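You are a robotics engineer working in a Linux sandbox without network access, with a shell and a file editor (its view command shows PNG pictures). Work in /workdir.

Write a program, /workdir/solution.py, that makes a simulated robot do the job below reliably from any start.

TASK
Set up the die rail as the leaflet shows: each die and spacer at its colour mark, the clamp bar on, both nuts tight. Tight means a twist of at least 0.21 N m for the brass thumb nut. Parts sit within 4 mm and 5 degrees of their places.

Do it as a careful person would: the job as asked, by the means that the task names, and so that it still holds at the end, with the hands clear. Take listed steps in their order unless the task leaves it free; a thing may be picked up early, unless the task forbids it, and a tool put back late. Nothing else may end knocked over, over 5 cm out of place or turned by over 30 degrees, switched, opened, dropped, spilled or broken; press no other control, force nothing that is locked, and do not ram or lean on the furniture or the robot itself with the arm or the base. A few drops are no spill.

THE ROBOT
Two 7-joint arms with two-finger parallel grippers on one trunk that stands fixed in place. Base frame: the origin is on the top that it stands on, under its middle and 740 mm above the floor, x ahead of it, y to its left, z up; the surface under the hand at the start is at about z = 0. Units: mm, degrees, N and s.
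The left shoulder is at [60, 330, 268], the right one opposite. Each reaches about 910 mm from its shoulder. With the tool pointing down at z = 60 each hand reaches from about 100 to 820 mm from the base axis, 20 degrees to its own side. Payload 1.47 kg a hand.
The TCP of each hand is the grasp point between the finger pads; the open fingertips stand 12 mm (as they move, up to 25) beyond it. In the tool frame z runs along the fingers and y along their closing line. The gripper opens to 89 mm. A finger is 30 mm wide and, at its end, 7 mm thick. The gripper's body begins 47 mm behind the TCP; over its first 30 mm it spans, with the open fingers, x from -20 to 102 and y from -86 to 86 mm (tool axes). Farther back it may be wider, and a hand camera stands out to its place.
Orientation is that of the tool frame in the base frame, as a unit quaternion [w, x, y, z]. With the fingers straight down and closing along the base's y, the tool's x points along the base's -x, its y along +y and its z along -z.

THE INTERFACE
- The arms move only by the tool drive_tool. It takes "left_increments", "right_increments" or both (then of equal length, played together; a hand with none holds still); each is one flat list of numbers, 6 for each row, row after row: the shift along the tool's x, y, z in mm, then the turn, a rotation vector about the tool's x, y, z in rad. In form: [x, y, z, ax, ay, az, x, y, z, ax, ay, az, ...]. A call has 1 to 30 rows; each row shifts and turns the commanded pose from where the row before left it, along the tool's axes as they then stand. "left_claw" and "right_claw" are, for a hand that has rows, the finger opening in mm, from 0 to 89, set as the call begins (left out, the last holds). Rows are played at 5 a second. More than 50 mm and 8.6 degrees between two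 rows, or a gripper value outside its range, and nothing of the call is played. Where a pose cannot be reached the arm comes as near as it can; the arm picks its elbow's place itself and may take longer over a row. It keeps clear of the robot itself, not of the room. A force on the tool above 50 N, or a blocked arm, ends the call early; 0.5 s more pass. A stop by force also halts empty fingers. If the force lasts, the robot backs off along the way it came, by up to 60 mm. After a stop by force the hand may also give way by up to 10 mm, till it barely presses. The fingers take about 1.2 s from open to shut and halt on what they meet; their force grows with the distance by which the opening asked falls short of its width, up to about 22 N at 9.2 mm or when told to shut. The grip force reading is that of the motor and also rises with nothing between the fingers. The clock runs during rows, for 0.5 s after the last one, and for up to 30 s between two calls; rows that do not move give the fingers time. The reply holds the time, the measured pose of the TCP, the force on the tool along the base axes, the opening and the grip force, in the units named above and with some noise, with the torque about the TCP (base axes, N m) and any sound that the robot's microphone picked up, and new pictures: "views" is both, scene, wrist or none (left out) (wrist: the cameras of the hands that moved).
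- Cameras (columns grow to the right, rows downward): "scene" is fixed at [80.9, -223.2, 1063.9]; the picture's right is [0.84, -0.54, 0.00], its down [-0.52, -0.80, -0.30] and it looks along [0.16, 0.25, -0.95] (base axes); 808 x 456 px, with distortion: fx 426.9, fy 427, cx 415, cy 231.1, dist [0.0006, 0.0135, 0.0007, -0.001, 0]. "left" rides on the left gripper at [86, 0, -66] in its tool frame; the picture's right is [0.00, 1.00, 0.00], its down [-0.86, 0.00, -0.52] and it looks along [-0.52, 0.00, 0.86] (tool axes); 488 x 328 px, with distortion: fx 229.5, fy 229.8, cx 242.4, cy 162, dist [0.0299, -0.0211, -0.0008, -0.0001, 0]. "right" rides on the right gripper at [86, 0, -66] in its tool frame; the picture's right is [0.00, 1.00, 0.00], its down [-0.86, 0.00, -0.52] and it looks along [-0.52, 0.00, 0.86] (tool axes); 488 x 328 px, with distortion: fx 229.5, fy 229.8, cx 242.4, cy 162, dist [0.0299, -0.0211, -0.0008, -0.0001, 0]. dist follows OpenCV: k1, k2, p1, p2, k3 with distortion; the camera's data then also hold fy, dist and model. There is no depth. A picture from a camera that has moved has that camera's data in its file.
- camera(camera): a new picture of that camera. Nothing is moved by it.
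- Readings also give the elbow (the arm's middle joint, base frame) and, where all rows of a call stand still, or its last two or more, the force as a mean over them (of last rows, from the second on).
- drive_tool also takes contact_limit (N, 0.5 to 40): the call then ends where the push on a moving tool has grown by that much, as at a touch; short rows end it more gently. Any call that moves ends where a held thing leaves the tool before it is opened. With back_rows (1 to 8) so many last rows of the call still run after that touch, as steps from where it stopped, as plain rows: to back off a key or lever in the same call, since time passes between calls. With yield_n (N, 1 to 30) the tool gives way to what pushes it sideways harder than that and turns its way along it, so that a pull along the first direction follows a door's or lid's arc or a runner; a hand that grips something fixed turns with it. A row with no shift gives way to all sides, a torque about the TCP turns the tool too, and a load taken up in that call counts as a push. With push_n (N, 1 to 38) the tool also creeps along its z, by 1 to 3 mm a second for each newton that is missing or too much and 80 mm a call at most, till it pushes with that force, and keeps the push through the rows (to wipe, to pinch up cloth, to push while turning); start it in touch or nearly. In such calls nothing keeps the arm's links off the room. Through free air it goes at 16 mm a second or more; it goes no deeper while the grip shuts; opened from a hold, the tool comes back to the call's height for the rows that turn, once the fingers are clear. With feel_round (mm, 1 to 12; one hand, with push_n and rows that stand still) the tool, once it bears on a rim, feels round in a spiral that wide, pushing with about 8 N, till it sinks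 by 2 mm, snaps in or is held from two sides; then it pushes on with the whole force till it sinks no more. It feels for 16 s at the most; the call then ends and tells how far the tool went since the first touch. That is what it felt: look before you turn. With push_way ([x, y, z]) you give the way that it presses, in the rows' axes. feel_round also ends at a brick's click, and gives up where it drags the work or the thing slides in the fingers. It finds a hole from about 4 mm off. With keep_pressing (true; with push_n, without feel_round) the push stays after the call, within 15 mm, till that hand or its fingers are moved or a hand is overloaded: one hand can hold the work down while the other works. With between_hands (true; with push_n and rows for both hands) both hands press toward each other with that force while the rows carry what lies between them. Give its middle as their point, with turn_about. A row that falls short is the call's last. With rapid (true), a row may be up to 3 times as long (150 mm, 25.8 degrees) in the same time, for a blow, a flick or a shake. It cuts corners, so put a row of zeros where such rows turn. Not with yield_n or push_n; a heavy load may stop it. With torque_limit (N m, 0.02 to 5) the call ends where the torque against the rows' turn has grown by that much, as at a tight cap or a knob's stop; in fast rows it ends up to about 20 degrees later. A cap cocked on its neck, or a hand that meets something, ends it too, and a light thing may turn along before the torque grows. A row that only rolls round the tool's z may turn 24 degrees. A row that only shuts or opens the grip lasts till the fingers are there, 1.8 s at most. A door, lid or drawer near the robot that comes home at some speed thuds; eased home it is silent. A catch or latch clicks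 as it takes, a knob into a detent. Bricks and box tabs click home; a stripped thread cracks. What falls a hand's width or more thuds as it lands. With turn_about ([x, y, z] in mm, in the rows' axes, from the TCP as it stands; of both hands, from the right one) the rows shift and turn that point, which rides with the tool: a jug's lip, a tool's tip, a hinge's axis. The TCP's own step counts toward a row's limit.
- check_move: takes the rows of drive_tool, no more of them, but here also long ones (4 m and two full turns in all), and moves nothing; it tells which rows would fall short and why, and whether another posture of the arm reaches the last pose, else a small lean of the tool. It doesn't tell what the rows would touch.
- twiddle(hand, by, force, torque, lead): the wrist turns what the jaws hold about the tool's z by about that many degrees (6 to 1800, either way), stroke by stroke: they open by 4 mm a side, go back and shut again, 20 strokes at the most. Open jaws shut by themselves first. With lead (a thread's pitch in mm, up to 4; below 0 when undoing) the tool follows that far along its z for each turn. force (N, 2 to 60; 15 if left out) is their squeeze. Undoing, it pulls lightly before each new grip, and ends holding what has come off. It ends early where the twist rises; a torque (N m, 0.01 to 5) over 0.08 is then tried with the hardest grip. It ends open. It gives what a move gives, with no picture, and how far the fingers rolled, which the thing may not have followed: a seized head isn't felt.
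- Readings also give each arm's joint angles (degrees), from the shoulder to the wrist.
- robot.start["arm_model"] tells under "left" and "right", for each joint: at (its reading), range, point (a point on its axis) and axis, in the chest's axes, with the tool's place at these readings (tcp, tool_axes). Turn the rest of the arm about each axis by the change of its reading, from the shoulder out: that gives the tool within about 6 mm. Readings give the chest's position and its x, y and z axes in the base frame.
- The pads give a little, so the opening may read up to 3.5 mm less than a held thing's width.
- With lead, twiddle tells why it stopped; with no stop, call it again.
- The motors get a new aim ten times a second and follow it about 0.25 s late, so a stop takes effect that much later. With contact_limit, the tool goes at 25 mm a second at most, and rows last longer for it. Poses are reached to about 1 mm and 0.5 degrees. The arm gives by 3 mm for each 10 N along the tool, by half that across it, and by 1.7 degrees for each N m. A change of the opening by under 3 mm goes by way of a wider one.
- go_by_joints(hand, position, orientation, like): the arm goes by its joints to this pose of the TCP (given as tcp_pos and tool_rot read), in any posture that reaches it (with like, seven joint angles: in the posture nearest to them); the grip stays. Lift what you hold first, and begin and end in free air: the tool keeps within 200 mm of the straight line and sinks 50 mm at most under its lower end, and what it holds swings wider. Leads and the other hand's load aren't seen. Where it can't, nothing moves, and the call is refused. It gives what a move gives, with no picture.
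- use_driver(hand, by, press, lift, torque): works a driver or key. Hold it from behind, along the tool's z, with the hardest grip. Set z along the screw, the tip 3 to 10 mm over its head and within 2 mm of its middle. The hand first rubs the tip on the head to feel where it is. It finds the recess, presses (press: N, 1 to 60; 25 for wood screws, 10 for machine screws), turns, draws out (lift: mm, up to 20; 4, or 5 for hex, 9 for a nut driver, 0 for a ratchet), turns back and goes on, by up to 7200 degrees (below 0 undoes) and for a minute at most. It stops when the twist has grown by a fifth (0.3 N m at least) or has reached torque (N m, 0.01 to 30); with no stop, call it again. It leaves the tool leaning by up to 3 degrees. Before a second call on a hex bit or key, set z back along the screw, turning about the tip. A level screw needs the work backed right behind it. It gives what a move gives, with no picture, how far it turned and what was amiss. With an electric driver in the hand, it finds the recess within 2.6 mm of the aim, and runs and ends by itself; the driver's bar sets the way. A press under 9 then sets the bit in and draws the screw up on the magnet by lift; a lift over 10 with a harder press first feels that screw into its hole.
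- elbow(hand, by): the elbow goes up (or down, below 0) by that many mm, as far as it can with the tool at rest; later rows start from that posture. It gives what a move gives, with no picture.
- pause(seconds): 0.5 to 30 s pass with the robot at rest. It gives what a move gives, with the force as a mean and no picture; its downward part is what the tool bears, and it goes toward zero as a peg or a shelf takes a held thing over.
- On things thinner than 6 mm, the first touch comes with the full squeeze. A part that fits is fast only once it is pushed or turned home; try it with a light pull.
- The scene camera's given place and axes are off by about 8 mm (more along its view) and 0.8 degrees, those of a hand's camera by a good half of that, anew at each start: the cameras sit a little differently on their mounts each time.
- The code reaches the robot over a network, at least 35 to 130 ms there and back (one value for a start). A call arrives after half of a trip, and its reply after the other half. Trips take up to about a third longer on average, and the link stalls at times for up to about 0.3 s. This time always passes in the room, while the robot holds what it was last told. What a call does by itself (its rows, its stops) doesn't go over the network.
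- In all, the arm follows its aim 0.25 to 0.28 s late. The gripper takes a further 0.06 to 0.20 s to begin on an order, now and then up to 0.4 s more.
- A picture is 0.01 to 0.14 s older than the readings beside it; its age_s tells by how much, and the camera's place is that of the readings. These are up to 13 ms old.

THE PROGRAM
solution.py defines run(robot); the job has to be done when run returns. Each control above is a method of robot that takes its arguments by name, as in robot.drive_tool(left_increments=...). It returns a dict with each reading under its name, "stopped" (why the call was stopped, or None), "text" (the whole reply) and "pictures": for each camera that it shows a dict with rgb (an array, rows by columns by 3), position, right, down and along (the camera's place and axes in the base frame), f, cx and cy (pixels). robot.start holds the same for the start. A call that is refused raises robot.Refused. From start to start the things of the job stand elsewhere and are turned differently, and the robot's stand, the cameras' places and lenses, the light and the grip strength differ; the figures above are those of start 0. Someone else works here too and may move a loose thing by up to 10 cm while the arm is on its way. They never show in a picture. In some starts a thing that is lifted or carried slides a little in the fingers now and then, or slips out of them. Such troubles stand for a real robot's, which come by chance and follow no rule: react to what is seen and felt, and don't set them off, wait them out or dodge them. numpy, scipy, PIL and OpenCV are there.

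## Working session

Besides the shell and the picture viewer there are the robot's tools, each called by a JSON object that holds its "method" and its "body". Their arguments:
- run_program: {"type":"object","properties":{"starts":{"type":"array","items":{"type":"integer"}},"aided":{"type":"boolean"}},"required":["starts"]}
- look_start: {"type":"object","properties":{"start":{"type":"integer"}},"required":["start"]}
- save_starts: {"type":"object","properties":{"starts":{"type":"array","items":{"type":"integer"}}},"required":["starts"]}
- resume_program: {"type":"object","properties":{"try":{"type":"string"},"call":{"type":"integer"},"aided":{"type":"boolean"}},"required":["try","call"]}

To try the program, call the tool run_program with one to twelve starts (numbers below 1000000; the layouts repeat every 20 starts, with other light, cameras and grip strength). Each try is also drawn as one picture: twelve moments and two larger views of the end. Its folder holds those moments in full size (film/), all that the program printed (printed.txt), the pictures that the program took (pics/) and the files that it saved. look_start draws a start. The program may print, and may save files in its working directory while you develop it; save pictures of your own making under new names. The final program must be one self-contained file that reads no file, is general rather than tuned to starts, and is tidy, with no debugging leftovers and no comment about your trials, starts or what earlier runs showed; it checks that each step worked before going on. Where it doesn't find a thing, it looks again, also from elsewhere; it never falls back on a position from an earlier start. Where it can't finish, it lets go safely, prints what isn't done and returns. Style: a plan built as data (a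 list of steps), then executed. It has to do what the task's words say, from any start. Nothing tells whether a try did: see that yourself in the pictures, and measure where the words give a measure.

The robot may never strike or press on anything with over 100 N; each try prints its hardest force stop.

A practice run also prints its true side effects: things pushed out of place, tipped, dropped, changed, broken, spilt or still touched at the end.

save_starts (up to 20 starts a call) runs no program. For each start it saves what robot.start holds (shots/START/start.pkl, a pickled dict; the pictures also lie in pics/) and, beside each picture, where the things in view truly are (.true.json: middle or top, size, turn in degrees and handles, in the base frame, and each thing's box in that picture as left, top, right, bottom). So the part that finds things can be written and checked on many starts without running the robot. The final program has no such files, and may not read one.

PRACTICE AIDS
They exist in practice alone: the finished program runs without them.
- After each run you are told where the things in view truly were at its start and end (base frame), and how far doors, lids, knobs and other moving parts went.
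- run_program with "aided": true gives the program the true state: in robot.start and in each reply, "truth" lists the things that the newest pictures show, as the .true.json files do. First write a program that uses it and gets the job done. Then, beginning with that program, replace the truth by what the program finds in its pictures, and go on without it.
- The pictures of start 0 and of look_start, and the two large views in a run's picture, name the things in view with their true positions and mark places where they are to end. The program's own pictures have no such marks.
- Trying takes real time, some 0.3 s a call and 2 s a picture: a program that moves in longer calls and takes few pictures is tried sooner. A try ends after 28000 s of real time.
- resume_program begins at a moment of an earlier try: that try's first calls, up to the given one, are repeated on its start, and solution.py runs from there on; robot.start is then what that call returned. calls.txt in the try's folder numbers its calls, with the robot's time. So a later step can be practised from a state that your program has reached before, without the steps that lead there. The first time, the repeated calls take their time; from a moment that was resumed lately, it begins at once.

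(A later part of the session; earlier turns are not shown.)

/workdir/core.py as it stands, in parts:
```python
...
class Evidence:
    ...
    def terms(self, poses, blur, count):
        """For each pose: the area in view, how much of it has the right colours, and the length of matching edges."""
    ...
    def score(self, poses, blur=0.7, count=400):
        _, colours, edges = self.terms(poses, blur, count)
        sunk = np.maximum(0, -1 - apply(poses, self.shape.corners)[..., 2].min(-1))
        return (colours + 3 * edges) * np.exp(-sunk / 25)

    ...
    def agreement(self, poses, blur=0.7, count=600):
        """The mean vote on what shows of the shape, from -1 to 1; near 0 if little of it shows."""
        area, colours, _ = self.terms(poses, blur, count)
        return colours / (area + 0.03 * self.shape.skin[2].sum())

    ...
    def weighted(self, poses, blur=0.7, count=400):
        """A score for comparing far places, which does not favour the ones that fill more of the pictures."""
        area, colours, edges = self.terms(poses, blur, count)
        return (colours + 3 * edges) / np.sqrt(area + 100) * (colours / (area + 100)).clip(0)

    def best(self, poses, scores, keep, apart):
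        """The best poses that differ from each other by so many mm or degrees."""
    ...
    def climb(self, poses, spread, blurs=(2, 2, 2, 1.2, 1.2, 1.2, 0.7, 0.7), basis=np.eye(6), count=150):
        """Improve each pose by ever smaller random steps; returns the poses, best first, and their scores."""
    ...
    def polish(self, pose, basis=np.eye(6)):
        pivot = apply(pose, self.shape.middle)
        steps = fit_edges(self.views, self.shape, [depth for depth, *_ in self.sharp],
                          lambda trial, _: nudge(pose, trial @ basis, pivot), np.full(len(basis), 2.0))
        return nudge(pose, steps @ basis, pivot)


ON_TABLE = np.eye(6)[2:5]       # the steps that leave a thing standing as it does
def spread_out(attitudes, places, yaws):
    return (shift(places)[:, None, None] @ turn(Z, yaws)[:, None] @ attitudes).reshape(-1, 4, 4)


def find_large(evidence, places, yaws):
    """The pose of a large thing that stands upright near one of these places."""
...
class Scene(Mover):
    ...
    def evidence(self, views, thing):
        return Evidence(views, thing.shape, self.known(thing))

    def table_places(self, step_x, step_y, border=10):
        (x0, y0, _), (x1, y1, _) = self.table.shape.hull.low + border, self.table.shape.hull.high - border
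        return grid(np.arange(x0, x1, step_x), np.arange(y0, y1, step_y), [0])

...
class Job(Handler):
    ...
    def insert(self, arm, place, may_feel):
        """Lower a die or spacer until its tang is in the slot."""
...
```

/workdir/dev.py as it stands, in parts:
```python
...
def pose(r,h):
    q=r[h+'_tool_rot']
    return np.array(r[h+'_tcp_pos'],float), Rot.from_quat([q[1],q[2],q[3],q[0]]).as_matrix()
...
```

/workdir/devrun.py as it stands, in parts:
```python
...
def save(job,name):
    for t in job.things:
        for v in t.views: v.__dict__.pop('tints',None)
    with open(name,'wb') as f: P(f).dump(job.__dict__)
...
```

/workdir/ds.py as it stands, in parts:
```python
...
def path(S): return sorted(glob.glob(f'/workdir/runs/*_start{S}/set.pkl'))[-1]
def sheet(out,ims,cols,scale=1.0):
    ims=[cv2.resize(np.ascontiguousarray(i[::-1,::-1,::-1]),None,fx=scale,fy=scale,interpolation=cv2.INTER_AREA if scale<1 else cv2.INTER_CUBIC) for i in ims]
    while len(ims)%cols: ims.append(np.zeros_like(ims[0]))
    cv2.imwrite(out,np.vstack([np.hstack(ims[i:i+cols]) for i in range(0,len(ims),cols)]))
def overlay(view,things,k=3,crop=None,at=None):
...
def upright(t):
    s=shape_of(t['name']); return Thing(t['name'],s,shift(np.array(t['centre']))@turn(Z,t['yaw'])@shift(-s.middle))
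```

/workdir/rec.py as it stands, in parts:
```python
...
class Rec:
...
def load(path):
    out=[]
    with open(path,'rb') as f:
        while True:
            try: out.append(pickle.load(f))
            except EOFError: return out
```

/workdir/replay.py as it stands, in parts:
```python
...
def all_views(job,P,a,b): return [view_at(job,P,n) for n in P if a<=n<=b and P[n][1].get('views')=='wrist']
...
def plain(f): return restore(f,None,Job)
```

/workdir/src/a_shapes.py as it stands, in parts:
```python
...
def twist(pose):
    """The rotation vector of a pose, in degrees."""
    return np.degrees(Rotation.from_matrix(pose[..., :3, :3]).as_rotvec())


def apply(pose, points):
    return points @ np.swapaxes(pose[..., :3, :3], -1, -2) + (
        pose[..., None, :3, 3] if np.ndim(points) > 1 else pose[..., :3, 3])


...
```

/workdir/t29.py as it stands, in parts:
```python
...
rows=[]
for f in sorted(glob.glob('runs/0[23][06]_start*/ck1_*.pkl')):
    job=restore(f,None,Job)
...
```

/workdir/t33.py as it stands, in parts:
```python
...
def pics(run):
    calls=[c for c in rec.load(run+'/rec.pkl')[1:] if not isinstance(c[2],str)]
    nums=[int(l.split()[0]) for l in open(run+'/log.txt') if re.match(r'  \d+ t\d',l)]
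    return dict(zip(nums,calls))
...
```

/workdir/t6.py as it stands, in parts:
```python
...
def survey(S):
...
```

```bash
cd /workdir; cat rec.py replay.py fake.py ed.py ds.py; ls runs/*/rec.pkl | wc -l; grep "^leaflet at" runs/*/log.txt | sed 's/.*runs.//' | awk '{print}' | tail -70 | cut -c1-170
```

```text
"""Development only: a recording stand-in for the robot."""
import pickle,time,numpy as np
class Rec:
    def __init__(s,robot):
        s.robot=robot; s.start=robot.start; s.Refused=robot.Refused; s.n=0; s.checks=0
        s.log=open('log.txt','w'); s.f=open('rec.pkl','wb'); pickle.dump(('start',{},robot.start),s.f); s.t0=time.time()
        s.truth=[]; s.note(robot.start); s.last=time.time()
    def note(s,r):
        for t in r.get('truth') or []:
            s.truth=[u for u in s.truth if not(u['name']==t['name'] and (np.linalg.norm(np.subtract(u['centre'],t['centre']))<15 or t['name'] not in('gap spacer','brass thumb nut','die block')))]+[t]
    def p(s,*a): print(*a,file=s.log,flush=True)
    def __getattr__(s,name):
        def call(**kw):
            t=time.time(); think=t-s.last
            h=kw.get('hand') or ('left' if 'left_increments' in kw else 'right')
            short={k:(np.round(np.reshape(v,(-1,6)).sum(0)*[1,1,1,57.3,57.3,57.3],1).tolist() if 'increments' in k else np.round(v,1).tolist() if k in('position',) else v) for k,v in kw.items() if k not in('hand','orientation','like')}
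            short=' '.join('%s=%s'%(k.replace('_increments',''),v) for k,v in short.items())
            try: r=getattr(s.robot,name)(**kw)
            except s.Refused as e:
                s.p('   REFUSED',name,h,short,e,np.round(kw.get('like',0))); pickle.dump((name,kw,str(e)),s.f); s.last=time.time(); raise
            if name=='check_move': s.last=time.time(); s.n+=1; s.checks+=1; return r
            s.n+=1; pickle.dump((name,kw,r),s.f); s.f.flush(); s.note(r); s.last=time.time()
            if 't' in r:
                extra=r['text'].split('\n')[0][:300] if name=='twiddle' or 'push_n' in kw else ''
                dj=np.round(abs(np.subtract(r[h+'_joint angles'],kw['like'])).max()) if 'like' in kw else ''
                s.p('  %d t%.0f [%.1f+%.1f] %s %s %s -> %s F%s w%s g%s %s %s %s'%(s.n,r['t'],think,s.last-t,name[:5],h[0],short,r[h+'_tcp_pos'],r[h+'_ft_force'],r[h+'_grip_width'],r[h+'_grip_force'],dj,r['stopped'] or '',extra))
            return r
        return call
def load(path):
    out=[]
    with open(path,'rb') as f:
        while True:
            try: out.append(pickle.load(f))
            except EOFError: return out
from t15 import *
from t33 import pics
def view_at(job,P,n):
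    r=P[n][2]; side=list(r['pictures'])[0]
    for a in job.arms: a.reading=r
    arm=job.arms[side=='right']; arm.picture=lambda:r['pictures'][side]
    v=View(arm,job.other(arm)); del arm.picture; return v
def all_views(job,P,a,b): return [view_at(job,P,n) for n in P if a<=n<=b and P[n][1].get('views')=='wrist']
def truth_at(P,n,name):
    for k in sorted(P,reverse=True):
        if k<=n:
            t=[t for t in P[k][2].get('truth') or [] if t['name'].startswith(name)]
            if t: return t
def plain(f): return restore(f,None,Job)
"""Development only: a kinematic stand-in for the robot, to test planning without the simulator."""
import pickle,numpy as np
from core import *
import lay
class Fake:
    class Refused(Exception): pass
    def __init__(s,S):
        s.start=pickle.load(open(f'/workdir/shots/{S}/start.pkl','rb')); s.start['truth']=lay.truth(S); s.r=dict(s.start)
        s.ch={h:Chain(s.start['arm_model'][h],shift(s.start['chest position'])) for h in('left','right')}
    def put(s,h,q):
        T=s.ch[h].tool(q); s.r=dict(s.r); s.r[h+'_joint angles']=list(q); s.r[h+'_tcp_pos']=T[:3,3].round(1).tolist(); s.r[h+'_tool_rot']=Rotation.from_matrix(T[:3,:3]).as_quat(scalar_first=True)
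        C=T@MOUNT; s.r['pictures']={h:dict(s.start['pictures'][h],position=C[:3,3],right=C[:3,0],down=C[:3,1],along=C[:3,2])}
        return s.r
    def go_by_joints(s,hand,position,orientation,like): return s.put(hand,np.array(like))
    def drive_tool(s,**kw):
        h='left' if 'left_increments' in kw else 'right'; q=np.array(s.r[h+'_joint angles']); T=s.ch[h].tool(q)
        for row in np.reshape(kw[h+'_increments'],(-1,6)): T=T@frame(spin(np.degrees(row[3:])),row[:3])
        if h+'_claw' in kw: s.r[h+'_grip_width']=kw[h+'_claw']
        return s.put(h,s.ch[h].solve(T[None],q)[0][0])
def sub(f,a,b):
    f='/workdir/'+f; s=open(f).read(); assert s.count(a)==1,(f,a,s.count(a)); open(f,'w').write(s.replace(a,b))
def between(f,a,b,new):
    f='/workdir/'+f; s=open(f).read(); assert s.count(a)==1,(f,a,s.count(a)); i=s.index(a); j=s.index(b,i+len(a)) if b else len(s); open(f,'w').write(s[:i]+new+s[j:])
A,B,C,D,E,F,G,H,I=['src/%s.py'%n for n in 'a_shapes b_arms c_motion d_views e_match f_scene g_grips h_hands i_job'.split()]
"""Development only: load a recorded set of views."""
import pickle,types,glob,numpy as np,cv2
import core
from core import *
np.set_printoptions(precision=2,suppress=True,linewidth=160)
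def load(path):
    d=pickle.load(open(path,'rb'))
    arms={s:type('A',(),dict(side=s,mount=MOUNT))() for s in('left','right')}
    views=[]
    import rec
    reads=[r for n,kw,r in rec.load(path.replace('set.pkl','rec.pkl')) if n=='drive_tool']
    for v,r in zip(d['views'],reads):
        v['tool']=frame(v['given'][:3,:3]@MOUNT[:3,:3].T,r[v['arm']+'_tcp_pos']); v['hands'][0]=(v['hands'][0][0],v['tool'])
        o=View.__new__(View); o.__dict__.update(v); o.arm=arms[v['arm']]
        o.robot=[Thing('hand',gripper(w),p) for w,p in v['hands']]+[Thing('link',LINK,shift(b[:3])) for b in v['balls']]; views.append(o)
    return views,d['truth'],arms
def path(S): return sorted(glob.glob(f'/workdir/runs/*_start{S}/set.pkl'))[-1]
def sheet(out,ims,cols,scale=1.0):
    ims=[cv2.resize(np.ascontiguousarray(i[::-1,::-1,::-1]),None,fx=scale,fy=scale,interpolation=cv2.INTER_AREA if scale<1 else cv2.INTER_CUBIC) for i in ims]
    while len(ims)%cols: ims.append(np.zeros_like(ims[0]))
    cv2.imwrite(out,np.vstack([np.hstack(ims[i:i+cols]) for i in range(0,len(ims),cols)]))
def overlay(view,things,k=3,crop=None,at=None):
    im=cv2.resize(view.rgb,None,fx=k,fy=k,interpolation=cv2.INTER_CUBIC); im=(255*(im/255.)**.8).astype(np.uint8)
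    for t in things:
        if t.pose is None: continue
        vis=t.shape.seen_edges(apply(inv(t.pose),view.eye)); p,z=view.project(apply(t.pose,t.shape.outline[0][vis]))
        for u in p[(z>10)&(abs(p).max(1)<2000)]: cv2.circle(im,tuple(((u+.5)*k-.5).round().astype(int).tolist()),1 if k>1 else 0,(255,60,255),-1)
    if crop:
        c=np.clip(view.project(at)[0],crop/2,np.array(view.size)-crop/2); a=((c-crop/2)*k).astype(int); im=im[a[1]:a[1]+crop*k,a[0]:a[0]+crop*k]
    return im

SETS=[3,4,7,9,12,13,14,16,18,19]
TR=Thing('trunk',TRUNK,np.eye(4))
def calibrated(S,fresh=False):
    import os
    views,truth,arms=load(path(S)); f=f'/workdir/tmp/cal{S}.pkl'
    if fresh or not os.path.exists(f):
        rail=Thing('rail',RAIL,find_rail([v for v in views if v.tag=='survey']))
        calibrate([v for v in views if v.tag in('survey','rail')],list(arms.values()),rail,[TR])
        pickle.dump((rail.pose,{k:a.mount for k,a in arms.items()}),open(f,'wb'))
    pose,errs=pickle.load(open(f,'rb'))
    for k in arms: arms[k].mount=errs[k]
    return views,truth,arms,Thing('rail',RAIL,pose)
def shape_of(name):
    if 'marked' in name: c=name.split('-')[0]; return die_shape(c,dict(ROW)[c])
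    return {'gap spacer':die_shape('black',30),'brass thumb nut':NUT,'clamp bar':BAR,'bar rest':REST,'die block':BLOCK,'leaflet':LEAFLET}[name]
def upright(t):
    s=shape_of(t['name']); return Thing(t['name'],s,shift(np.array(t['centre']))@turn(Z,t['yaw'])@shift(-s.middle))
50
014_start2/log.txt:leaflet at [619.1  50.1 132. ] yaw -89.5 lean 0.0 | err [-3.9 -6.9 -1. ] dyaw 1.5 tilt 0
014_start5/log.txt:leaflet at [626.1  -3.6 132. ] yaw -89.4 lean 0.0 | err [-2.9 -0.6 -1. ] dyaw 0.6 tilt 0
022_start1/log.txt:leaflet at [619.   35.7 132. ] yaw -91.4 lean 0.0 | err [-3.  -6.3 -1. ] dyaw -0.4 tilt 0
022_start2/log.txt:leaflet at [619.7  50.1 132. ] yaw -89.7 lean 0.0 | err [-3.3 -6.9 -1. ] dyaw 1.3 tilt 0
022_start3/log.txt:leaflet at [628.6  85.5 132. ] yaw -90.1 lean 0.0 | err [-0.4 -4.5 -1. ] dyaw -0.1 tilt 0
022_start4/log.txt:leaflet at [ 630.7 -114.6  132. ] yaw -90.7 lean 0.0 | err [-2.3 -7.6 -1. ] dyaw 0.3 tilt 0
026_start1/log.txt:leaflet at [619.   35.2 132. ] yaw -91.0 lean 0.0 | err [-3.  -6.8 -1. ] dyaw 0.0 tilt 0
026_start2/log.txt:leaflet at [617.7  50.5 132. ] yaw -90.1 lean 0.0 | err [-5.3 -6.5 -1. ] dyaw 0.9 tilt 0
026_start4/log.txt:leaflet at [ 630.2 -114.8  132. ] yaw -90.5 lean 0.0 | err [-2.8 -7.8 -1. ] dyaw 0.5 tilt 0
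026_start5/log.txt:leaflet at [626.3  -4.  132. ] yaw -89.6 lean 0.0 | err [-2.7 -1.  -1. ] dyaw 0.4 tilt 0
026_start6/log.txt:leaflet at [579.2  33.3 132. ] yaw -87.7 lean 0.0 | err [-0.8  1.3 -1. ] dyaw 0.3 tilt 0
026_start7/log.txt:leaflet at [626.6 -11.7 132. ] yaw -90.3 lean 0.0 | err [-2.4 -1.7 -1. ] dyaw -0.3 tilt 0
030_start12/log.txt:leaflet at [626.7  84.4 132. ] yaw -89.7 lean 0.0 | err [-2.3 -5.6 -1. ] dyaw 0.3 tilt 0
030_start13/log.txt:leaflet at [633.3 -16.6 132. ] yaw -90.7 lean 0.0 | err [-2.7 -0.6 -1. ] dyaw 0.3 tilt 0
030_start14/log.txt:leaflet at [576.8  42.2 132. ] yaw -89.6 lean 0.0 | err [-2.2  2.2 -1. ] dyaw 0.4 tilt 0
030_start19/log.txt:leaflet at [585.1  15.1 132. ] yaw -90.1 lean 0.0 | err [-0.9  0.1 -1. ] dyaw -0.1 tilt 0
030_start4/log.txt:leaflet at [ 631.4 -115.   132. ] yaw -90.8 lean 0.0 | err [-1.6 -8.  -1. ] dyaw 0.2 tilt 0
030_start9/log.txt:leaflet at [ 581.2 -136.3  132. ] yaw -88.8 lean 0.0 | err [-0.8 -9.3 -1. ] dyaw 0.2 tilt 0
033_start14/log.txt:leaflet at [576.7  41.7 132. ] yaw -89.5 lean 0.0 | err [-2.3  1.7 -1. ] dyaw 0.5 tilt 0
033_start16/log.txt:leaflet at [633.6  65.7 132. ] yaw -89.6 lean 0.0 | err [-1.4 -6.3 -1. ] dyaw -0.6 tilt 0
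033_start19/log.txt:leaflet at [585.1  15.  132. ] yaw -90.0 lean 0.0 | err [-0.9  0.  -1. ] dyaw -0.0 tilt 0
033_start5/log.txt:leaflet at [627.5  -4.2 132. ] yaw -89.8 lean 0.0 | err [-1.5 -1.2 -1. ] dyaw 0.2 tilt 0
033_start6/log.txt:leaflet at [578.7  33.2 132. ] yaw -87.6 lean 0.0 | err [-1.3  1.2 -1. ] dyaw 0.4 tilt 0
033_start7/log.txt:leaflet at [628.3 -12.  132. ] yaw -90.2 lean 0.0 | err [-0.7 -2.  -1. ] dyaw -0.2 tilt 0
034_start0/log.txt:leaflet at [626.2 -10.3 132. ] yaw -89.9 lean 0.0 | err [-2.8 -0.3 -1. ] dyaw 0.1 tilt 0
034_start10/log.txt:leaflet at [606.1   2.5 132. ] yaw -90.1 lean 0.0 | err [-2.9  0.5 -1. ] dyaw -0.1 tilt 0
034_start11/log.txt:leaflet at [ 627.3 -202.8  132. ] yaw -90.3 lean 0.0 | err [-1.7  7.2 -1. ] dyaw -0.3 tilt 0
034_start14/log.txt:leaflet at [576.7  41.7 132. ] yaw -89.4 lean 0.0 | err [-2.3  1.7 -1. ] dyaw 0.6 tilt 0
034_start15/log.txt:leaflet at [629.5 -50.5 132. ] yaw -89.6 lean 0.0 | err [-1.5 -2.5 -1. ] dyaw 0.4 tilt 0
034_start17/log.txt:leaflet at [631.  -17.7 132. ] yaw -89.7 lean 0.0 | err [-7.  -0.7 -1. ] dyaw 0.3 tilt 0
034_start3/log.txt:leaflet at [626.3  90.6 132. ] yaw -89.6 lean 0.0 | err [-2.7  0.6 -1. ] dyaw 0.4 tilt 0
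034_start8/log.txt:leaflet at [626.5 -63.6 132. ] yaw -89.9 lean 0.0 | err [-2.5 -3.6 -1. ] dyaw 0.1 tilt 0
035_start20/log.txt:leaflet at [628.1 -10.7 132. ] yaw -90.1 lean 0.0 | err [-0.9 -0.7 -1. ] dyaw -0.1 tilt 0
035_start21/log.txt:leaflet at [615.4  35.7 132. ] yaw -91.0 lean 0.0 | err [-6.6 -6.3 -1. ] dyaw -0.0 tilt 0
035_start22/log.txt:leaflet at [622.   49.6 132. ] yaw -90.7 lean 0.0 | err [-1.  -7.4 -1. ] dyaw 0.3 tilt 0
035_start24/log.txt:leaflet at [ 625.7 -114.6  132. ] yaw -90.5 lean 0.0 | err [-7.3 -7.6 -1. ] dyaw 0.5 tilt 0
035_start29/log.txt:leaflet at [ 580.5 -135.3  132. ] yaw -88.6 lean 0.0 | err [-1.5 -8.3 -1. ] dyaw 0.4 tilt 0
035_start32/log.txt:leaflet at [623.7  92.1 132. ] yaw -89.1 lean 0.0 | err [-5.3  2.1 -1. ] dyaw 0.9 tilt 0
035_start33/log.txt:leaflet at [633.9 -16.5 132. ] yaw -90.5 lean 0.0 | err [-2.1 -0.5 -1. ] dyaw 0.5 tilt 0
035_start38/log.txt:leaflet at [620.1 127.7 132. ] yaw -91.1 lean 0.0 | err [-2.9 -5.3 -1. ] dyaw -0.1 tilt 0
037_start42/log.txt:leaflet at [621.7  56.3 132. ] yaw -90.6 lean 0.0 | err [-1.3 -0.7 -1. ] dyaw 0.4 tilt 0
037_start61/log.txt:leaflet at [620.7  36.5 132. ] yaw -91.4 lean 0.0 | err [-1.3 -5.5 -1. ] dyaw -0.4 tilt 0
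037_start66/log.txt:leaflet at [580.   31.6 132. ] yaw -87.9 lean 0.0 | err [-0.  -0.4 -1. ] dyaw 0.1 tilt 0
037_start67/log.txt:leaflet at [627.1 -10.1 132. ] yaw -89.7 lean 0.0 | err [-1.9 -0.1 -1. ] dyaw 0.3 tilt 0
037_start71/log.txt:leaflet at [ 627.2 -192.1  132. ] yaw -90.3 lean 0.0 | err [-1.8 17.9 -1. ] dyaw -0.3 tilt 0
037_start72/log.txt:leaflet at [628.1  90.2 132. ] yaw -89.9 lean 0.0 | err [-0.9  0.2 -1. ] dyaw 0.1 tilt 0
039_start48/log.txt:leaflet at [627.  -38.6 132. ] yaw -90.0 lean 0.0 | err [-2.  21.4 -1. ] dyaw 0.0 tilt 0
039_start49/log.txt:leaflet at [ 581.2 -132.9  132. ] yaw -88.8 lean 0.0 | err [-0.8 -5.9 -1. ] dyaw 0.2 tilt 0
039_start50/log.txt:leaflet at [605.7   1.8 132. ] yaw -90.1 lean 0.0 | err [-3.3 -0.2 -1. ] dyaw -0.1 tilt 0
039_start53/log.txt:leaflet at [633.6 -19.8 132. ] yaw -90.6 lean 0.0 | err [-2.4 -3.8 -1. ] dyaw 0.4 tilt 0
039_start55/log.txt:leaflet at [630.4 -53.5 132. ] yaw -89.8 lean 0.0 | err [-0.6 -5.5 -1. ] dyaw 0.2 tilt 0
039_start56/log.txt:leaflet at [634.3  67.6 132. ] yaw -89.5 lean 0.0 | err [-0.7 -4.4 -1. ] dyaw -0.5 tilt 0
043_start80/log.txt:leaflet at [627.8 -11.  132. ] yaw -90.0 lean 0.0 | err [-1.2 -1.  -1. ] dyaw 0.0 tilt 0
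043_start83/log.txt:leaflet at [626.4  84.4 132. ] yaw -90.0 lean 0.0 | err [-2.6 -5.6 -1. ] dyaw -0.0 tilt 0
043_start85/log.txt:leaflet at [627.8  -4.  132. ] yaw -89.7 lean 0.0 | err [-1.2 -1.  -1. ] dyaw 0.3 tilt 0
043_start87/log.txt:leaflet at [628.2  -9.7 132. ] yaw -90.0 lean 0.0 | err [-0.8  0.3 -1. ] dyaw 0.0 tilt 0
043_start88/log.txt:leaflet at [627.6 -62.9 132. ] yaw -89.9 lean 0.0 | err [-1.4 -2.9 -1. ] dyaw 0.1 tilt 0
043_start94/log.txt:leaflet at [578.1  34.3 132. ] yaw -90.0 lean 0.0 | err [-0.9 -5.7 -1. ] dyaw 0.0 tilt 0
043_start97/log.txt:leaflet at [635.9 -22.4 132. ] yaw -89.5 lean 0.0 | err [-2.1 -5.4 -1. ] dyaw 0.5 tilt 0
043_start99/log.txt:leaflet at [585.8   6.3 132. ] yaw -90.0 lean 0.0 | err [-0.2 -8.7 -1. ] dyaw -0.0 tilt 0
044_start101/log.txt:leaflet at [620.6  38.1 132. ] yaw -91.4 lean 0.0 | err [-1.4 -3.9 -1. ] dyaw -0.4 tilt 0
044_start102/log.txt:leaflet at [622.4  51.9 132. ] yaw -90.6 lean 0.0 | err [-0.6 -5.1 -1. ] dyaw 0.4 tilt 0
044_start104/log.txt:leaflet at [ 632.9 -114.8  132. ] yaw -90.8 lean 0.0 | err [-0.1 -7.8 -1. ] dyaw 0.2 tilt 0
044_start106/log.txt:leaflet at [579.1  32.6 132. ] yaw -87.8 lean 0.0 | err [-0.9  0.6 -1. ] dyaw 0.2 tilt 0
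044_start109/log.txt:leaflet at [ 582.  -135.5  132. ] yaw -88.7 lean 0.0 | err [ 0.  -8.5 -1. ] dyaw 0.3 tilt 0
044_start111/log.txt:leaflet at [ 627.9 -210.5  132. ] yaw -90.1 lean 0.0 | err [-1.1 -0.5 -1. ] dyaw -0.1 tilt 0
044_start112/log.txt:leaflet at [628.4  86.8 132. ] yaw -90.0 lean 0.0 | err [-0.6 -3.2 -1. ] dyaw -0.0 tilt 0
044_start118/log.txt:leaflet at [621.5 133.2 132. ] yaw -90.8 lean 0.0 | err [-1.5  0.2 -1. ] dyaw 0.2 tilt 0
046_start121/log.txt:leaflet at [620.7  36.1 132. ] yaw -91.5 lean 0.0 | err [-1.3 -5.9 -1. ] dyaw -0.5 tilt 0
046_start124/log.txt:leaflet at [655.6 -94.5 132. ] yaw -80.5 lean 0.0 | err [22.6 12.5 -1. ] dyaw 10.5 tilt 0
```

```bash
cd /workdir; cat >> devrun.py <<'EOF'

class Stop(Exception): pass
class Surveyor(Dev):
    """Keeps the survey's pictures, for offline checks of the finding."""
    def find_missing(s,views,near=None):
        for v in views: v.__dict__.pop('tints',None)
        s.survey_views=views; s.truth=s.r.truth; save(s,'survey.pkl'); raise Stop
def play_survey(robot):
    job=Surveyor(rec.Rec(robot))
    try: job.survey()
    except Stop: print('saved')
EOF
cat > solution.py <<'EOF'
import sys; sys.path.insert(0,'/workdir')
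from devrun import *
def run(robot): play_survey(robot)
EOF
cat t15.py | head -30; cat t33.py
```

```text
from devrun import *
from ds import overlay,sheet
import types
def grab(f): return restore(f,types.SimpleNamespace(truth=[]),Dev)
if __name__=='__main__':
    ims=[]
    for f in sys.argv[1:]:
        j=grab(f); v=j.lastview; th=[Thing('l',a.load.shape,a.pose@a.hold) for a in j.arms if a.load]
        ims+=[overlay(v,[],2),overlay(v,th+[t for t in j.known() if t in j.small+[j.bar]]+v.robot[:1],2)]
    sheet('view/a.png',ims,2)
"""pictures taken by calls: t33.py RUN n1 n2 ..."""
import sys,re,rec,numpy as np
from ds import sheet
def pics(run):
    calls=[c for c in rec.load(run+'/rec.pkl')[1:] if not isinstance(c[2],str)]
    nums=[int(l.split()[0]) for l in open(run+'/log.txt') if re.match(r'  \d+ t\d',l)]
    return dict(zip(nums,calls))
if __name__=='__main__':
    P=pics(sys.argv[1]); ims=[list(P[int(n)][2]['pictures'].values())[0]['rgb'] for n in sys.argv[2:]]
    sheet('view/a.png',[np.uint8(255*(np.array(i)/255.)**.8) for i in ims],2,1.7)
```

{"method": "run_program", "body": {"starts": [124,204,224,244,208,211,209,201], "aided": true}}

```text
start 124: the program ran to its end; ended at 67 s after 32 calls; force stops 0; side effects: none; picture: runs/047_start124/film.png
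truly, at the start (base frame, mm): green-marked die middle [153.0, 168.0, 26.0], turned 138.0 degrees; gap spacer middle [331.0, 302.0, 20.0], turned -115.0 degrees; purple-marked die middle [374.0, 126.0, 25.0], turned 4.0 degrees; white-marked die middle [545.0, 251.0, 13.0], turned -3.0 degrees; yellow-marked die middle [163.0, -260.0, 26.0], turned -35.0 degrees; blue-marked die middle [258.0, -345.0, 26.0], turned 0.0 degrees; gap spacer middle [469.0, -330.0, 19.0], turned -157.0 degrees; red-marked die middle [520.0, -347.0, 18.0], turned 172.0 degrees; clamp bar middle [410.0, -110.0, 36.0], turned -90.0 degrees; brass thumb nut middle [497.0, 13.0, 11.0], turned 89.0 degrees; brass thumb nut middle [487.0, -165.0, 17.0], turned 150.0 degrees; die block middle [386.0, 184.0, 10.0], turned -86.0 degrees; die block middle [380.0, -432.0, 10.0], turned -93.0 degrees; bar rest middle [439.0, -110.0, 8.0], turned -90.0 degrees; leaflet middle [633.0, -107.0, 133.0], turned -91.0 degrees
truly, at the end (base frame, mm): green-marked die middle [153.0, 168.0, 26.0], turned 138.0 degrees; purple-marked die middle [374.0, 126.0, 25.0], turned 4.0 degrees; white-marked die middle [545.0, 251.0, 13.0], turned -3.0 degrees; yellow-marked die middle [163.0, -260.0, 26.0], turned -35.0 degrees; blue-marked die middle [258.0, -345.0, 26.0], turned 0.0 degrees; gap spacer middle [469.0, -330.0, 19.0], turned -157.0 degrees; red-marked die middle [520.0, -347.0, 18.0], turned 172.0 degrees; clamp bar middle [410.0, -110.0, 36.0], turned -90.0 degrees; brass thumb nut middle [497.0, 13.0, 11.0], turned 89.0 degrees; brass thumb nut middle [487.0, -165.0, 17.0], turned 150.0 degrees; bar rest middle [439.0, -110.0, 8.0], turned -90.0 degrees; die block middle [386.0, 184.0, 10.0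], turned -86.0 degrees; leaflet middle [633.0, -107.0, 133.0], turned -91.0 degrees; die block middle [380.0, -432.0, 10.0], turned -93.0 degrees
saved

start 204: the program ran to its end; ended at 65 s after 32 calls; force stops 0; side effects: none; picture: runs/047_start204/film.png
truly, at the start (base frame, mm): green-marked die middle [153.0, 168.0, 26.0], turned 138.0 degrees; gap spacer middle [331.0, 302.0, 20.0], turned -115.0 degrees; purple-marked die middle [374.0, 126.0, 25.0], turned 4.0 degrees; white-marked die middle [545.0, 251.0, 13.0], turned -3.0 degrees; yellow-marked die middle [163.0, -260.0, 26.0], turned -35.0 degrees; blue-marked die middle [258.0, -345.0, 26.0], turned 0.0 degrees; gap spacer middle [469.0, -330.0, 19.0], turned -157.0 degrees; red-marked die middle [520.0, -347.0, 18.0], turned 172.0 degrees; clamp bar middle [410.0, -110.0, 36.0], turned -90.0 degrees; brass thumb nut middle [497.0, 13.0, 11.0], turned 89.0 degrees; brass thumb nut middle [487.0, -165.0, 17.0], turned 150.0 degrees; die block middle [386.0, 184.0, 10.0], turned -86.0 degrees; leaflet middle [633.0, -107.0, 133.0], turned -91.0 degrees; bar rest middle [439.0, -110.0, 8.0], turned -90.0 degrees; die block middle [380.0, -432.0, 10.0], turned -93.0 degrees
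truly, at the end (base frame, mm): green-marked die middle [153.0, 168.0, 26.0], turned 138.0 degrees; purple-marked die middle [374.0, 126.0, 25.0], turned 4.0 degrees; white-marked die middle [545.0, 251.0, 13.0], turned -3.0 degrees; yellow-marked die middle [163.0, -260.0, 26.0], turned -35.0 degrees; blue-marked die middle [258.0, -345.0, 26.0], turned 0.0 degrees; gap spacer middle [469.0, -330.0, 19.0], turned -157.0 degrees; red-marked die middle [520.0, -347.0, 18.0], turned 172.0 degrees; clamp bar middle [410.0, -110.0, 36.0], turned -90.0 degrees; brass thumb nut middle [497.0, 13.0, 11.0], turned 89.0 degrees; brass thumb nut middle [487.0, -165.0, 17.0], turned 150.0 degrees; bar rest middle [439.0, -110.0, 8.0], turned -90.0 degrees; die block middle [386.0, 184.0, 10.0], turned -86.0 degrees; leaflet middle [633.0, -107.0, 133.0], turned -91.0 degrees; die block middle [380.0, -432.0, 10.0], turned -93.0 degrees
saved

start 224: the program ran to its end; ended at 66 s after 32 calls; force stops 0; side effects: none; picture: runs/047_start224/film.png
truly, at the start (base frame, mm): green-marked die middle [153.0, 168.0, 26.0], turned 138.0 degrees; gap spacer middle [331.0, 302.0, 20.0], turned -115.0 degrees; purple-marked die middle [374.0, 126.0, 25.0], turned 4.0 degrees; white-marked die middle [545.0, 251.0, 13.0], turned -3.0 degrees; yellow-marked die middle [163.0, -260.0, 26.0], turned -35.0 degrees; blue-marked die middle [258.0, -345.0, 26.0], turned 0.0 degrees; gap spacer middle [469.0, -330.0, 19.0], turned -157.0 degrees; red-marked die middle [520.0, -347.0, 18.0], turned 172.0 degrees; clamp bar middle [410.0, -110.0, 36.0], turned -90.0 degrees; brass thumb nut middle [497.0, 13.0, 11.0], turned 89.0 degrees; brass thumb nut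 middle [487.0, -165.0, 17.0], turned 150.0 degrees; die block middle [386.0, 184.0, 10.0], turned -86.0 degrees; leaflet middle [633.0, -107.0, 133.0], turned -91.0 degrees; bar rest middle [439.0, -110.0, 8.0], turned -90.0 degrees; die block middle [380.0, -432.0, 10.0], turned -93.0 degrees
truly, at the end (base frame, mm): green-marked die middle [153.0, 168.0, 26.0], turned 138.0 degrees; purple-marked die middle [374.0, 126.0, 25.0], turned 4.0 degrees; white-marked die middle [545.0, 251.0, 13.0], turned -3.0 degrees; yellow-marked die middle [163.0, -260.0, 26.0], turned -35.0 degrees; blue-marked die middle [258.0, -345.0, 26.0], turned 0.0 degrees; gap spacer middle [469.0, -330.0, 19.0], turned -157.0 degrees; red-marked die middle [520.0, -347.0, 18.0], turned 172.0 degrees; clamp bar middle [410.0, -110.0, 36.0], turned -90.0 degrees; brass thumb nut middle [497.0, 13.0, 11.0], turned 89.0 degrees; brass thumb nut middle [487.0, -165.0, 17.0], turned 150.0 degrees; bar rest middle [439.0, -110.0, 8.0], turned -90.0 degrees; die block middle [386.0, 184.0, 10.0], turned -86.0 degrees; leaflet middle [633.0, -107.0, 133.0], turned -91.0 degrees; die block middle [380.0, -432.0, 10.0], turned -93.0 degrees
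saved

start 244: the program ran to its end; ended at 67 s after 32 calls; force stops 0; side effects: none; picture: runs/047_start244/film.png
truly, at the start (base frame, mm): green-marked die middle [153.0, 168.0, 26.0], turned 138.0 degrees; gap spacer middle [331.0, 302.0, 20.0], turned -115.0 degrees; purple-marked die middle [374.0, 126.0, 25.0], turned 4.0 degrees; white-marked die middle [545.0, 251.0, 13.0], turned -3.0 degrees; yellow-marked die middle [163.0, -260.0, 26.0], turned -35.0 degrees; blue-marked die middle [258.0, -345.0, 26.0], turned 0.0 degrees; gap spacer middle [469.0, -330.0, 19.0], turned -157.0 degrees; red-marked die middle [520.0, -347.0, 18.0], turned 172.0 degrees; clamp bar middle [410.0, -110.0, 36.0], turned -90.0 degrees; brass thumb nut middle [497.0, 13.0, 11.0], turned 89.0 degrees; brass thumb nut middle [487.0, -165.0, 17.0], turned 150.0 degrees; leaflet middle [633.0, -107.0, 133.0], turned -91.0 degrees; die block middle [380.0, -432.0, 10.0], turned -93.0 degrees; bar rest middle [439.0, -110.0, 8.0], turned -90.0 degrees; die block middle [386.0, 184.0, 10.0], turned -86.0 degrees
truly, at the end (base frame, mm): green-marked die middle [153.0, 168.0, 26.0], turned 138.0 degrees; gap spacer middle [331.0, 302.0, 20.0], turned -115.0 degrees; purple-marked die middle [374.0, 126.0, 25.0], turned 4.0 degrees; white-marked die middle [545.0, 251.0, 13.0], turned -3.0 degrees; yellow-marked die middle [163.0, -260.0, 26.0], turned -35.0 degrees; blue-marked die middle [258.0, -345.0, 26.0], turned 0.0 degrees; gap spacer middle [469.0, -330.0, 19.0], turned -157.0 degrees; red-marked die middle [520.0, -347.0, 18.0], turned 172.0 degrees; clamp bar middle [410.0, -110.0, 36.0], turned -90.0 degrees; brass thumb nut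 middle [497.0, 13.0, 11.0], turned 89.0 degrees; brass thumb nut middle [487.0, -165.0, 17.0], turned 150.0 degrees; bar rest middle [439.0, -110.0, 8.0], turned -90.0 degrees; die block middle [386.0, 184.0, 10.0], turned -86.0 degrees; leaflet middle [633.0, -107.0, 133.0], turned -91.0 degrees; die block middle [380.0, -432.0, 10.0], turned -93.0 degrees
saved

start 208: the program ran to its end; ended at 66 s after 32 calls; force stops 0; side effects: none; picture: runs/047_start208/film.png
truly, at the start (base frame, mm): green-marked die middle [204.0, 180.0, 26.0], turned -44.0 degrees; gap spacer middle [347.0, 183.0, 20.0], turned -153.0 degrees; purple-marked die middle [457.0, 269.0, 36.0], turned -99.0 degrees; white-marked die middle [476.0, 185.0, 26.0], turned 26.0 degrees; yellow-marked die middle [295.0, -430.0, 24.0], turned 18.0 degrees; blue-marked die middle [263.0, -492.0, 26.0], turned 40.0 degrees; gap spacer middle [395.0, -456.0, 20.0], turned -11.0 degrees; red-marked die middle [581.0, -323.0, 26.0], turned 147.0 degrees; clamp bar middle [416.0, -14.0, 36.0], turned -91.0 degrees; brass thumb nut middle [494.0, -40.0, 17.0], turned -109.0 degrees; brass thumb nut middle [469.0, -192.0, 11.0], turned -104.0 degrees; die block middle [385.0, -365.0, 10.0], turned -90.0 degrees; bar rest middle [445.0, -14.0, 8.0], turned -91.0 degrees; leaflet middle [629.0, -60.0, 133.0], turned -90.0 degrees; die block middle [420.0, 275.0, 10.0], turned -99.0 degrees
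truly, at the end (base frame, mm): green-marked die middle [204.0, 180.0, 26.0], turned -44.0 degrees; gap spacer middle [347.0, 183.0, 20.0], turned -153.0 degrees; purple-marked die middle [457.0, 269.0, 36.0], turned -99.0 degrees; white-marked die middle [476.0, 185.0, 26.0], turned 26.0 degrees; yellow-marked die middle [295.0, -430.0, 24.0], turned 18.0 degrees; blue-marked die middle [263.0, -492.0, 26.0], turned 40.0 degrees; gap spacer middle [395.0, -456.0, 20.0], turned -11.0 degrees; red-marked die middle [581.0, -323.0, 26.0], turned 147.0 degrees; clamp bar middle [416.0, -14.0, 36.0], turned -91.0 degrees; brass thumb nut middle [494.0, -40.0, 17.0], turned -109.0 degrees; brass thumb nut middle [469.0, -192.0, 11.0], turned -104.0 degrees; bar rest middle [445.0, -14.0, 8.0], turned -91.0 degrees; leaflet middle [629.0, -60.0, 133.0], turned -90.0 degrees; die block middle [420.0, 275.0, 10.0], turned -99.0 degrees; die block middle [385.0, -365.0, 10.0], turned -90.0 degrees
saved

start 211: the program ran to its end; ended at 92 s after 50 calls; force stops 0; side effects: none; picture: runs/047_start211/film.png
truly, at the start (base frame, mm): green-marked die middle [106.0, 60.0, 26.0], turned 75.0 degrees; gap spacer middle [322.0, 166.0, 20.0], turned -62.0 degrees; purple-marked die middle [348.0, 32.0, 26.0], turned -38.0 degrees; white-marked die middle [464.0, 181.0, 26.0], turned 116.0 degrees; yellow-marked die middle [140.0, -478.0, 26.0], turned -85.0 degrees; blue-marked die middle [414.0, -619.0, 26.0], turned -127.0 degrees; gap spacer middle [386.0, -443.0, 20.0], turned 86.0 degrees; red-marked die middle [477.0, -405.0, 26.0], turned 145.0 degrees; clamp bar middle [410.0, -210.0, 36.0], turned -90.0 degrees; brass thumb nut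 middle [468.0, -175.0, 17.0], turned -90.0 degrees; brass thumb nut middle [486.0, -239.0, 17.0], turned -55.0 degrees; die block middle [385.0, -515.0, 10.0], turned -90.0 degrees; die block middle [385.0, 95.0, 10.0], turned -90.0 degrees; bar rest middle [439.0, -210.0, 8.0], turned -90.0 degrees; leaflet middle [629.0, -210.0, 133.0], turned -90.0 degrees
truly, at the end (base frame, mm): green-marked die middle [106.0, 60.0, 26.0], turned 75.0 degrees; gap spacer middle [322.0, 166.0, 20.0], turned -62.0 degrees; purple-marked die middle [348.0, 32.0, 26.0], turned -38.0 degrees; white-marked die middle [464.0, 181.0, 26.0], turned 116.0 degrees; yellow-marked die middle [140.0, -478.0, 26.0], turned -85.0 degrees; blue-marked die middle [414.0, -619.0, 26.0], turned -127.0 degrees; gap spacer middle [386.0, -443.0, 20.0], turned 86.0 degrees; red-marked die middle [477.0, -405.0, 26.0], turned 145.0 degrees; clamp bar middle [410.0, -210.0, 36.0], turned -90.0 degrees; brass thumb nut middle [468.0, -175.0, 17.0], turned -90.0 degrees; brass thumb nut middle [486.0, -239.0, 17.0], turned -55.0 degrees; bar rest middle [439.0, -210.0, 8.0], turned -90.0 degrees; die block middle [385.0, -515.0, 10.0], turned -90.0 degrees; leaflet middle [629.0, -210.0, 133.0], turned -90.0 degrees; die block middle [385.0, 95.0, 10.0], turned -90.0 degrees
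saved

start 209: the program ran to its end; ended at 65 s after 32 calls; force stops 0; side effects: none; picture: runs/047_start209/film.png
truly, at the start (base frame, mm): green-marked die middle [95.0, 99.0, 26.0], turned 45.0 degrees; gap spacer middle [386.0, 156.0, 30.0], turned -84.0 degrees; purple-marked die middle [350.0, 89.0, 26.0], turned -176.0 degrees; white-marked die middle [433.0, 0.0, 26.0], turned 124.0 degrees; yellow-marked die middle [149.0, -573.0, 26.0], turned 119.0 degrees; blue-marked die middle [174.0, -462.0, 36.0], turned -86.0 degrees; gap spacer middle [353.0, -563.0, 20.0], turned 11.0 degrees; red-marked die middle [536.0, -433.0, 26.0], turned -121.0 degrees; clamp bar middle [349.0, -169.0, 36.0], turned -91.0 degrees; brass thumb nut middle [408.0, -135.0, 17.0], turned -91.0 degrees; brass thumb nut middle [401.0, -258.0, 11.0], turned -112.0 degrees; leaflet middle [582.0, -127.0, 133.0], turned -89.0 degrees; bar rest middle [378.0, -170.0, 8.0], turned -91.0 degrees; die block middle [423.0, 160.0, 10.0], turned -84.0 degrees; die block middle [212.0, -459.0, 10.0], turned -86.0 degrees
truly, at the end (base frame, mm): green-marked die middle [95.0, 99.0, 26.0], turned 45.0 degrees; gap spacer middle [386.0, 156.0, 30.0], turned -84.0 degrees; purple-marked die middle [350.0, 89.0, 26.0], turned -176.0 degrees; white-marked die middle [433.0, 0.0, 26.0], turned 124.0 degrees; yellow-marked die middle [149.0, -573.0, 26.0], turned 119.0 degrees; blue-marked die middle [174.0, -462.0, 36.0], turned -86.0 degrees; gap spacer middle [353.0, -563.0, 20.0], turned 11.0 degrees; red-marked die middle [536.0, -433.0, 26.0], turned -121.0 degrees; clamp bar middle [349.0, -169.0, 36.0], turned -91.0 degrees; brass thumb nut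 middle [408.0, -135.0, 17.0], turned -91.0 degrees; brass thumb nut middle [401.0, -258.0, 11.0], turned -112.0 degrees; bar rest middle [378.0, -170.0, 8.0], turned -91.0 degrees; leaflet middle [582.0, -127.0, 133.0], turned -89.0 degrees; die block middle [212.0, -459.0, 10.0], turned -86.0 degrees; die block middle [423.0, 160.0, 10.0], turned -84.0 degrees
saved

start 201: the program ran to its end; ended at 66 s after 32 calls; force stops 0; side effects: none; picture: runs/047_start201/film.png
truly, at the start (base frame, mm): green-marked die middle [294.0, 284.0, 24.0], turned -168.0 degrees; gap spacer middle [341.0, 450.0, 20.0], turned -7.0 degrees; purple-marked die middle [405.0, 466.0, 26.0], turned -42.0 degrees; white-marked die middle [481.0, 226.0, 26.0], turned -44.0 degrees; yellow-marked die middle [220.0, -199.0, 26.0], turned 102.0 degrees; blue-marked die middle [347.0, -265.0, 36.0], turned -90.0 degrees; gap spacer middle [419.0, -365.0, 20.0], turned -7.0 degrees; red-marked die middle [579.0, -243.0, 26.0], turned 65.0 degrees; clamp bar middle [392.0, 80.0, 35.0], turned -82.0 degrees; brass thumb nut middle [473.0, 167.0, 11.0], turned 154.0 degrees; brass thumb nut middle [477.0, 23.0, 17.0], turned -33.0 degrees; die block middle [385.0, 346.0, 10.0], turned -90.0 degrees; bar rest middle [435.0, 55.0, 8.0], turned -90.0 degrees; leaflet middle [622.0, 42.0, 133.0], turned -91.0 degrees; die block middle [385.0, -265.0, 10.0], turned -90.0 degrees
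truly, at the end (base frame, mm): green-marked die middle [294.0, 284.0, 24.0], turned -168.0 degrees; gap spacer middle [341.0, 450.0, 20.0], turned -7.0 degrees; purple-marked die middle [405.0, 466.0, 26.0], turned -42.0 degrees; white-marked die middle [481.0, 226.0, 26.0], turned -44.0 degrees; yellow-marked die middle [220.0, -199.0, 26.0], turned 102.0 degrees; blue-marked die middle [347.0, -265.0, 36.0], turned -90.0 degrees; gap spacer middle [419.0, -365.0, 20.0], turned -7.0 degrees; red-marked die middle [579.0, -243.0, 26.0], turned 65.0 degrees; clamp bar middle [392.0, 80.0, 35.0], turned -82.0 degrees; brass thumb nut middle [473.0, 167.0, 11.0], turned 154.0 degrees; brass thumb nut middle [477.0, 23.0, 17.0], turned -33.0 degrees; bar rest middle [435.0, 55.0, 8.0], turned -90.0 degrees; leaflet middle [622.0, 42.0, 133.0], turned -91.0 degrees; die block middle [385.0, 346.0, 10.0], turned -90.0 degrees; die block middle [385.0, -265.0, 10.0], turned -90.0 degrees
saved
```

```bash
cd /workdir; export OMP_NUM_THREADS=1 OPENBLAS_NUM_THREADS=1; cat > t43.py <<'EOF'
"""make survey.pkl for older runs"""
from replay import *
import re
for f in sorted(glob.glob('runs/*/rec.pkl')):
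    run=os.path.dirname(f); ck=glob.glob(run+'/ck1_*.pkl')
    if not ck or os.path.exists(run+'/survey.pkl'): continue
    try:
        job=plain(ck[0]); Pi=pics(run)
        first=None; n=0
        for l in open(run+'/log.txt'):
            m=re.match(r'  (\d+) t\d+ \[([\d.]+)\+',l)
            if m and int(m[1])>28 and float(m[2])>6: first=int(m[1]); break
        views=all_views(job,Pi,0,first-1)
        job.survey_views=views; job.truth=rec.load(f)[0][2]['truth']
        for t in job.large+job.small: t.pose=None; t.views=()
        job.r=None; job.lastview=None
        save(job,run+'/survey.pkl'); print(run,first,len(views))
    except Exception as e: print(run,'ERR',repr(e)[:100])
EOF
python3 t43.py; ls runs/*/survey.pkl | wc -l
```

```text
runs/022_start2 33 14
runs/022_start3 33 14
runs/026_start4 33 14
runs/026_start5 32 14
runs/026_start6 33 14
runs/026_start7 32 14
runs/030_start14 33 14
runs/030_start19 33 14
runs/033_start14 33 14
runs/034_start0 32 14
runs/043_start83 34 14
runs/046_start121 33 14
20
```

```bash
cd /workdir; export OMP_NUM_THREADS=1 OPENBLAS_NUM_THREADS=1; cat > t44.py <<'EOF'
from replay import *
from ds import upright
job=plain(sys.argv[1]+'/survey.pkl'); views=job.survey_views
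tr=upright([t for t in job.truth if t['name']=='leaflet'][0])
for thing in job.large[:2]:
    ev=job.evidence(views,thing)
    places, yaws = job.table_places(11, 30), twist(job.rail.pose)[2] + np.arange(-24, 25, 6)
    if thing is job.bar: thing.pose=find_large(ev,places+7*Z,yaws); continue
    def show(tag,poses):
        for p,w,a,s in zip(poses,ev.weighted(poses),ev.agreement(poses),ev.score(poses)): print(tag,(apply(p,thing.shape.middle)-tr.middle).round(1),twist(p@inv(tr.pose))[2].round(1),'w %.1f a %.2f s %.0f'%(w,a,s),ev.terms(p[None],.7,600)[:,0].round())
    show('true',tr.pose[None]); print(job.table.shape.hull.low,job.table.shape.hull.high)
    poses = spread_out(ev.shape.rests[:1], places, yaws)
    poses = poses[np.argsort(-ev.score(poses, 4, 30))[:2500]]
    poses = ev.best(poses, ev.weighted(poses, 4, 200), 6, (40, 10)); show('coarse',poses)
    for blurs in (4, 4, 4), (2, 2, 2, 1.2, 1.2, 1.2, 0.7, 0.7):
        poses = ev.climb(poses, np.array([0, 0, 2.5, 8, 8, 4]), blurs, ON_TABLE, 300)[0]; show('climb',poses)
        poses = ev.best(poses, ev.weighted(poses), 2, (5, 2))
    thing.pose=ev.polish(poses[0],ON_TABLE); show('end',thing.pose[None])
    sheet('view/a.png',[overlay(v,[tr],1) for v in views],4,0.8)
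EOF
python3 t44.py runs/047_start124
```

```text
true [0. 0. 0.] 0.0 w 78.6 a 0.47 s 38510 [64847. 36706.   564.]
[ -85. -705. -200.] [725. 485.  -8.]
coarse [51. 42. -1.] 25.0 w 34.2 a 0.26 s 17164 [43010. 14633.    56.]
coarse [18. 42. -1.] 7.0 w 67.3 a 0.33 s 29900 [55816. 22908.   105.]
coarse [18. 42. -1.] -5.0 w 51.1 a 0.34 s 28526 [57838. 24087.    65.]
coarse [51. 12. -1.] 1.0 w 54.7 a 0.37 s 22569 [40066. 19943.    52.]
coarse [51. 72. -1.] 1.0 w 21.8 a 0.20 s 12992 [37063. 10265.    22.]
coarse [ 18. -18.  -1.] 7.0 w 47.3 a 0.37 s 25968 [54269. 25224.   116.]
climb [ 0.7 -5.4 -1. ] 0.7 w 83.2 a 0.48 s 38977 [64172. 36993.   460.]
climb [15.  32.5 -1. ] 9.2 w 82.3 a 0.39 s 33316 [56082. 27245.   152.]
climb [ 8.4 41.2 -1. ] -2.2 w 51.0 a 0.35 s 28989 [59990. 25562.    97.]
climb [26.1  9.8 -1. ] -2.5 w 64.2 a 0.42 s 27694 [49384. 26519.    98.]
climb [35.9 33.8 -1. ] 20.8 w 43.5 a 0.29 s 21629 [48403. 17839.    94.]
climb [27.3 50.6 -1. ] -1.1 w 31.8 a 0.27 s 19173 [47154. 16288.    25.]
climb [-5.6 -7.  -1. ] -0.1 w 105.2 a 0.53 s 43640 [64969. 41869.   384.]
climb [12.9 38.1 -1. ] 10.9 w 64.8 a 0.35 s 29789 [58154. 25474.   115.]
end [-0.7 -5.3 -1. ] -0.0 w 90.6 a 0.50 s 41138 [64591. 38734.   515.]
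```

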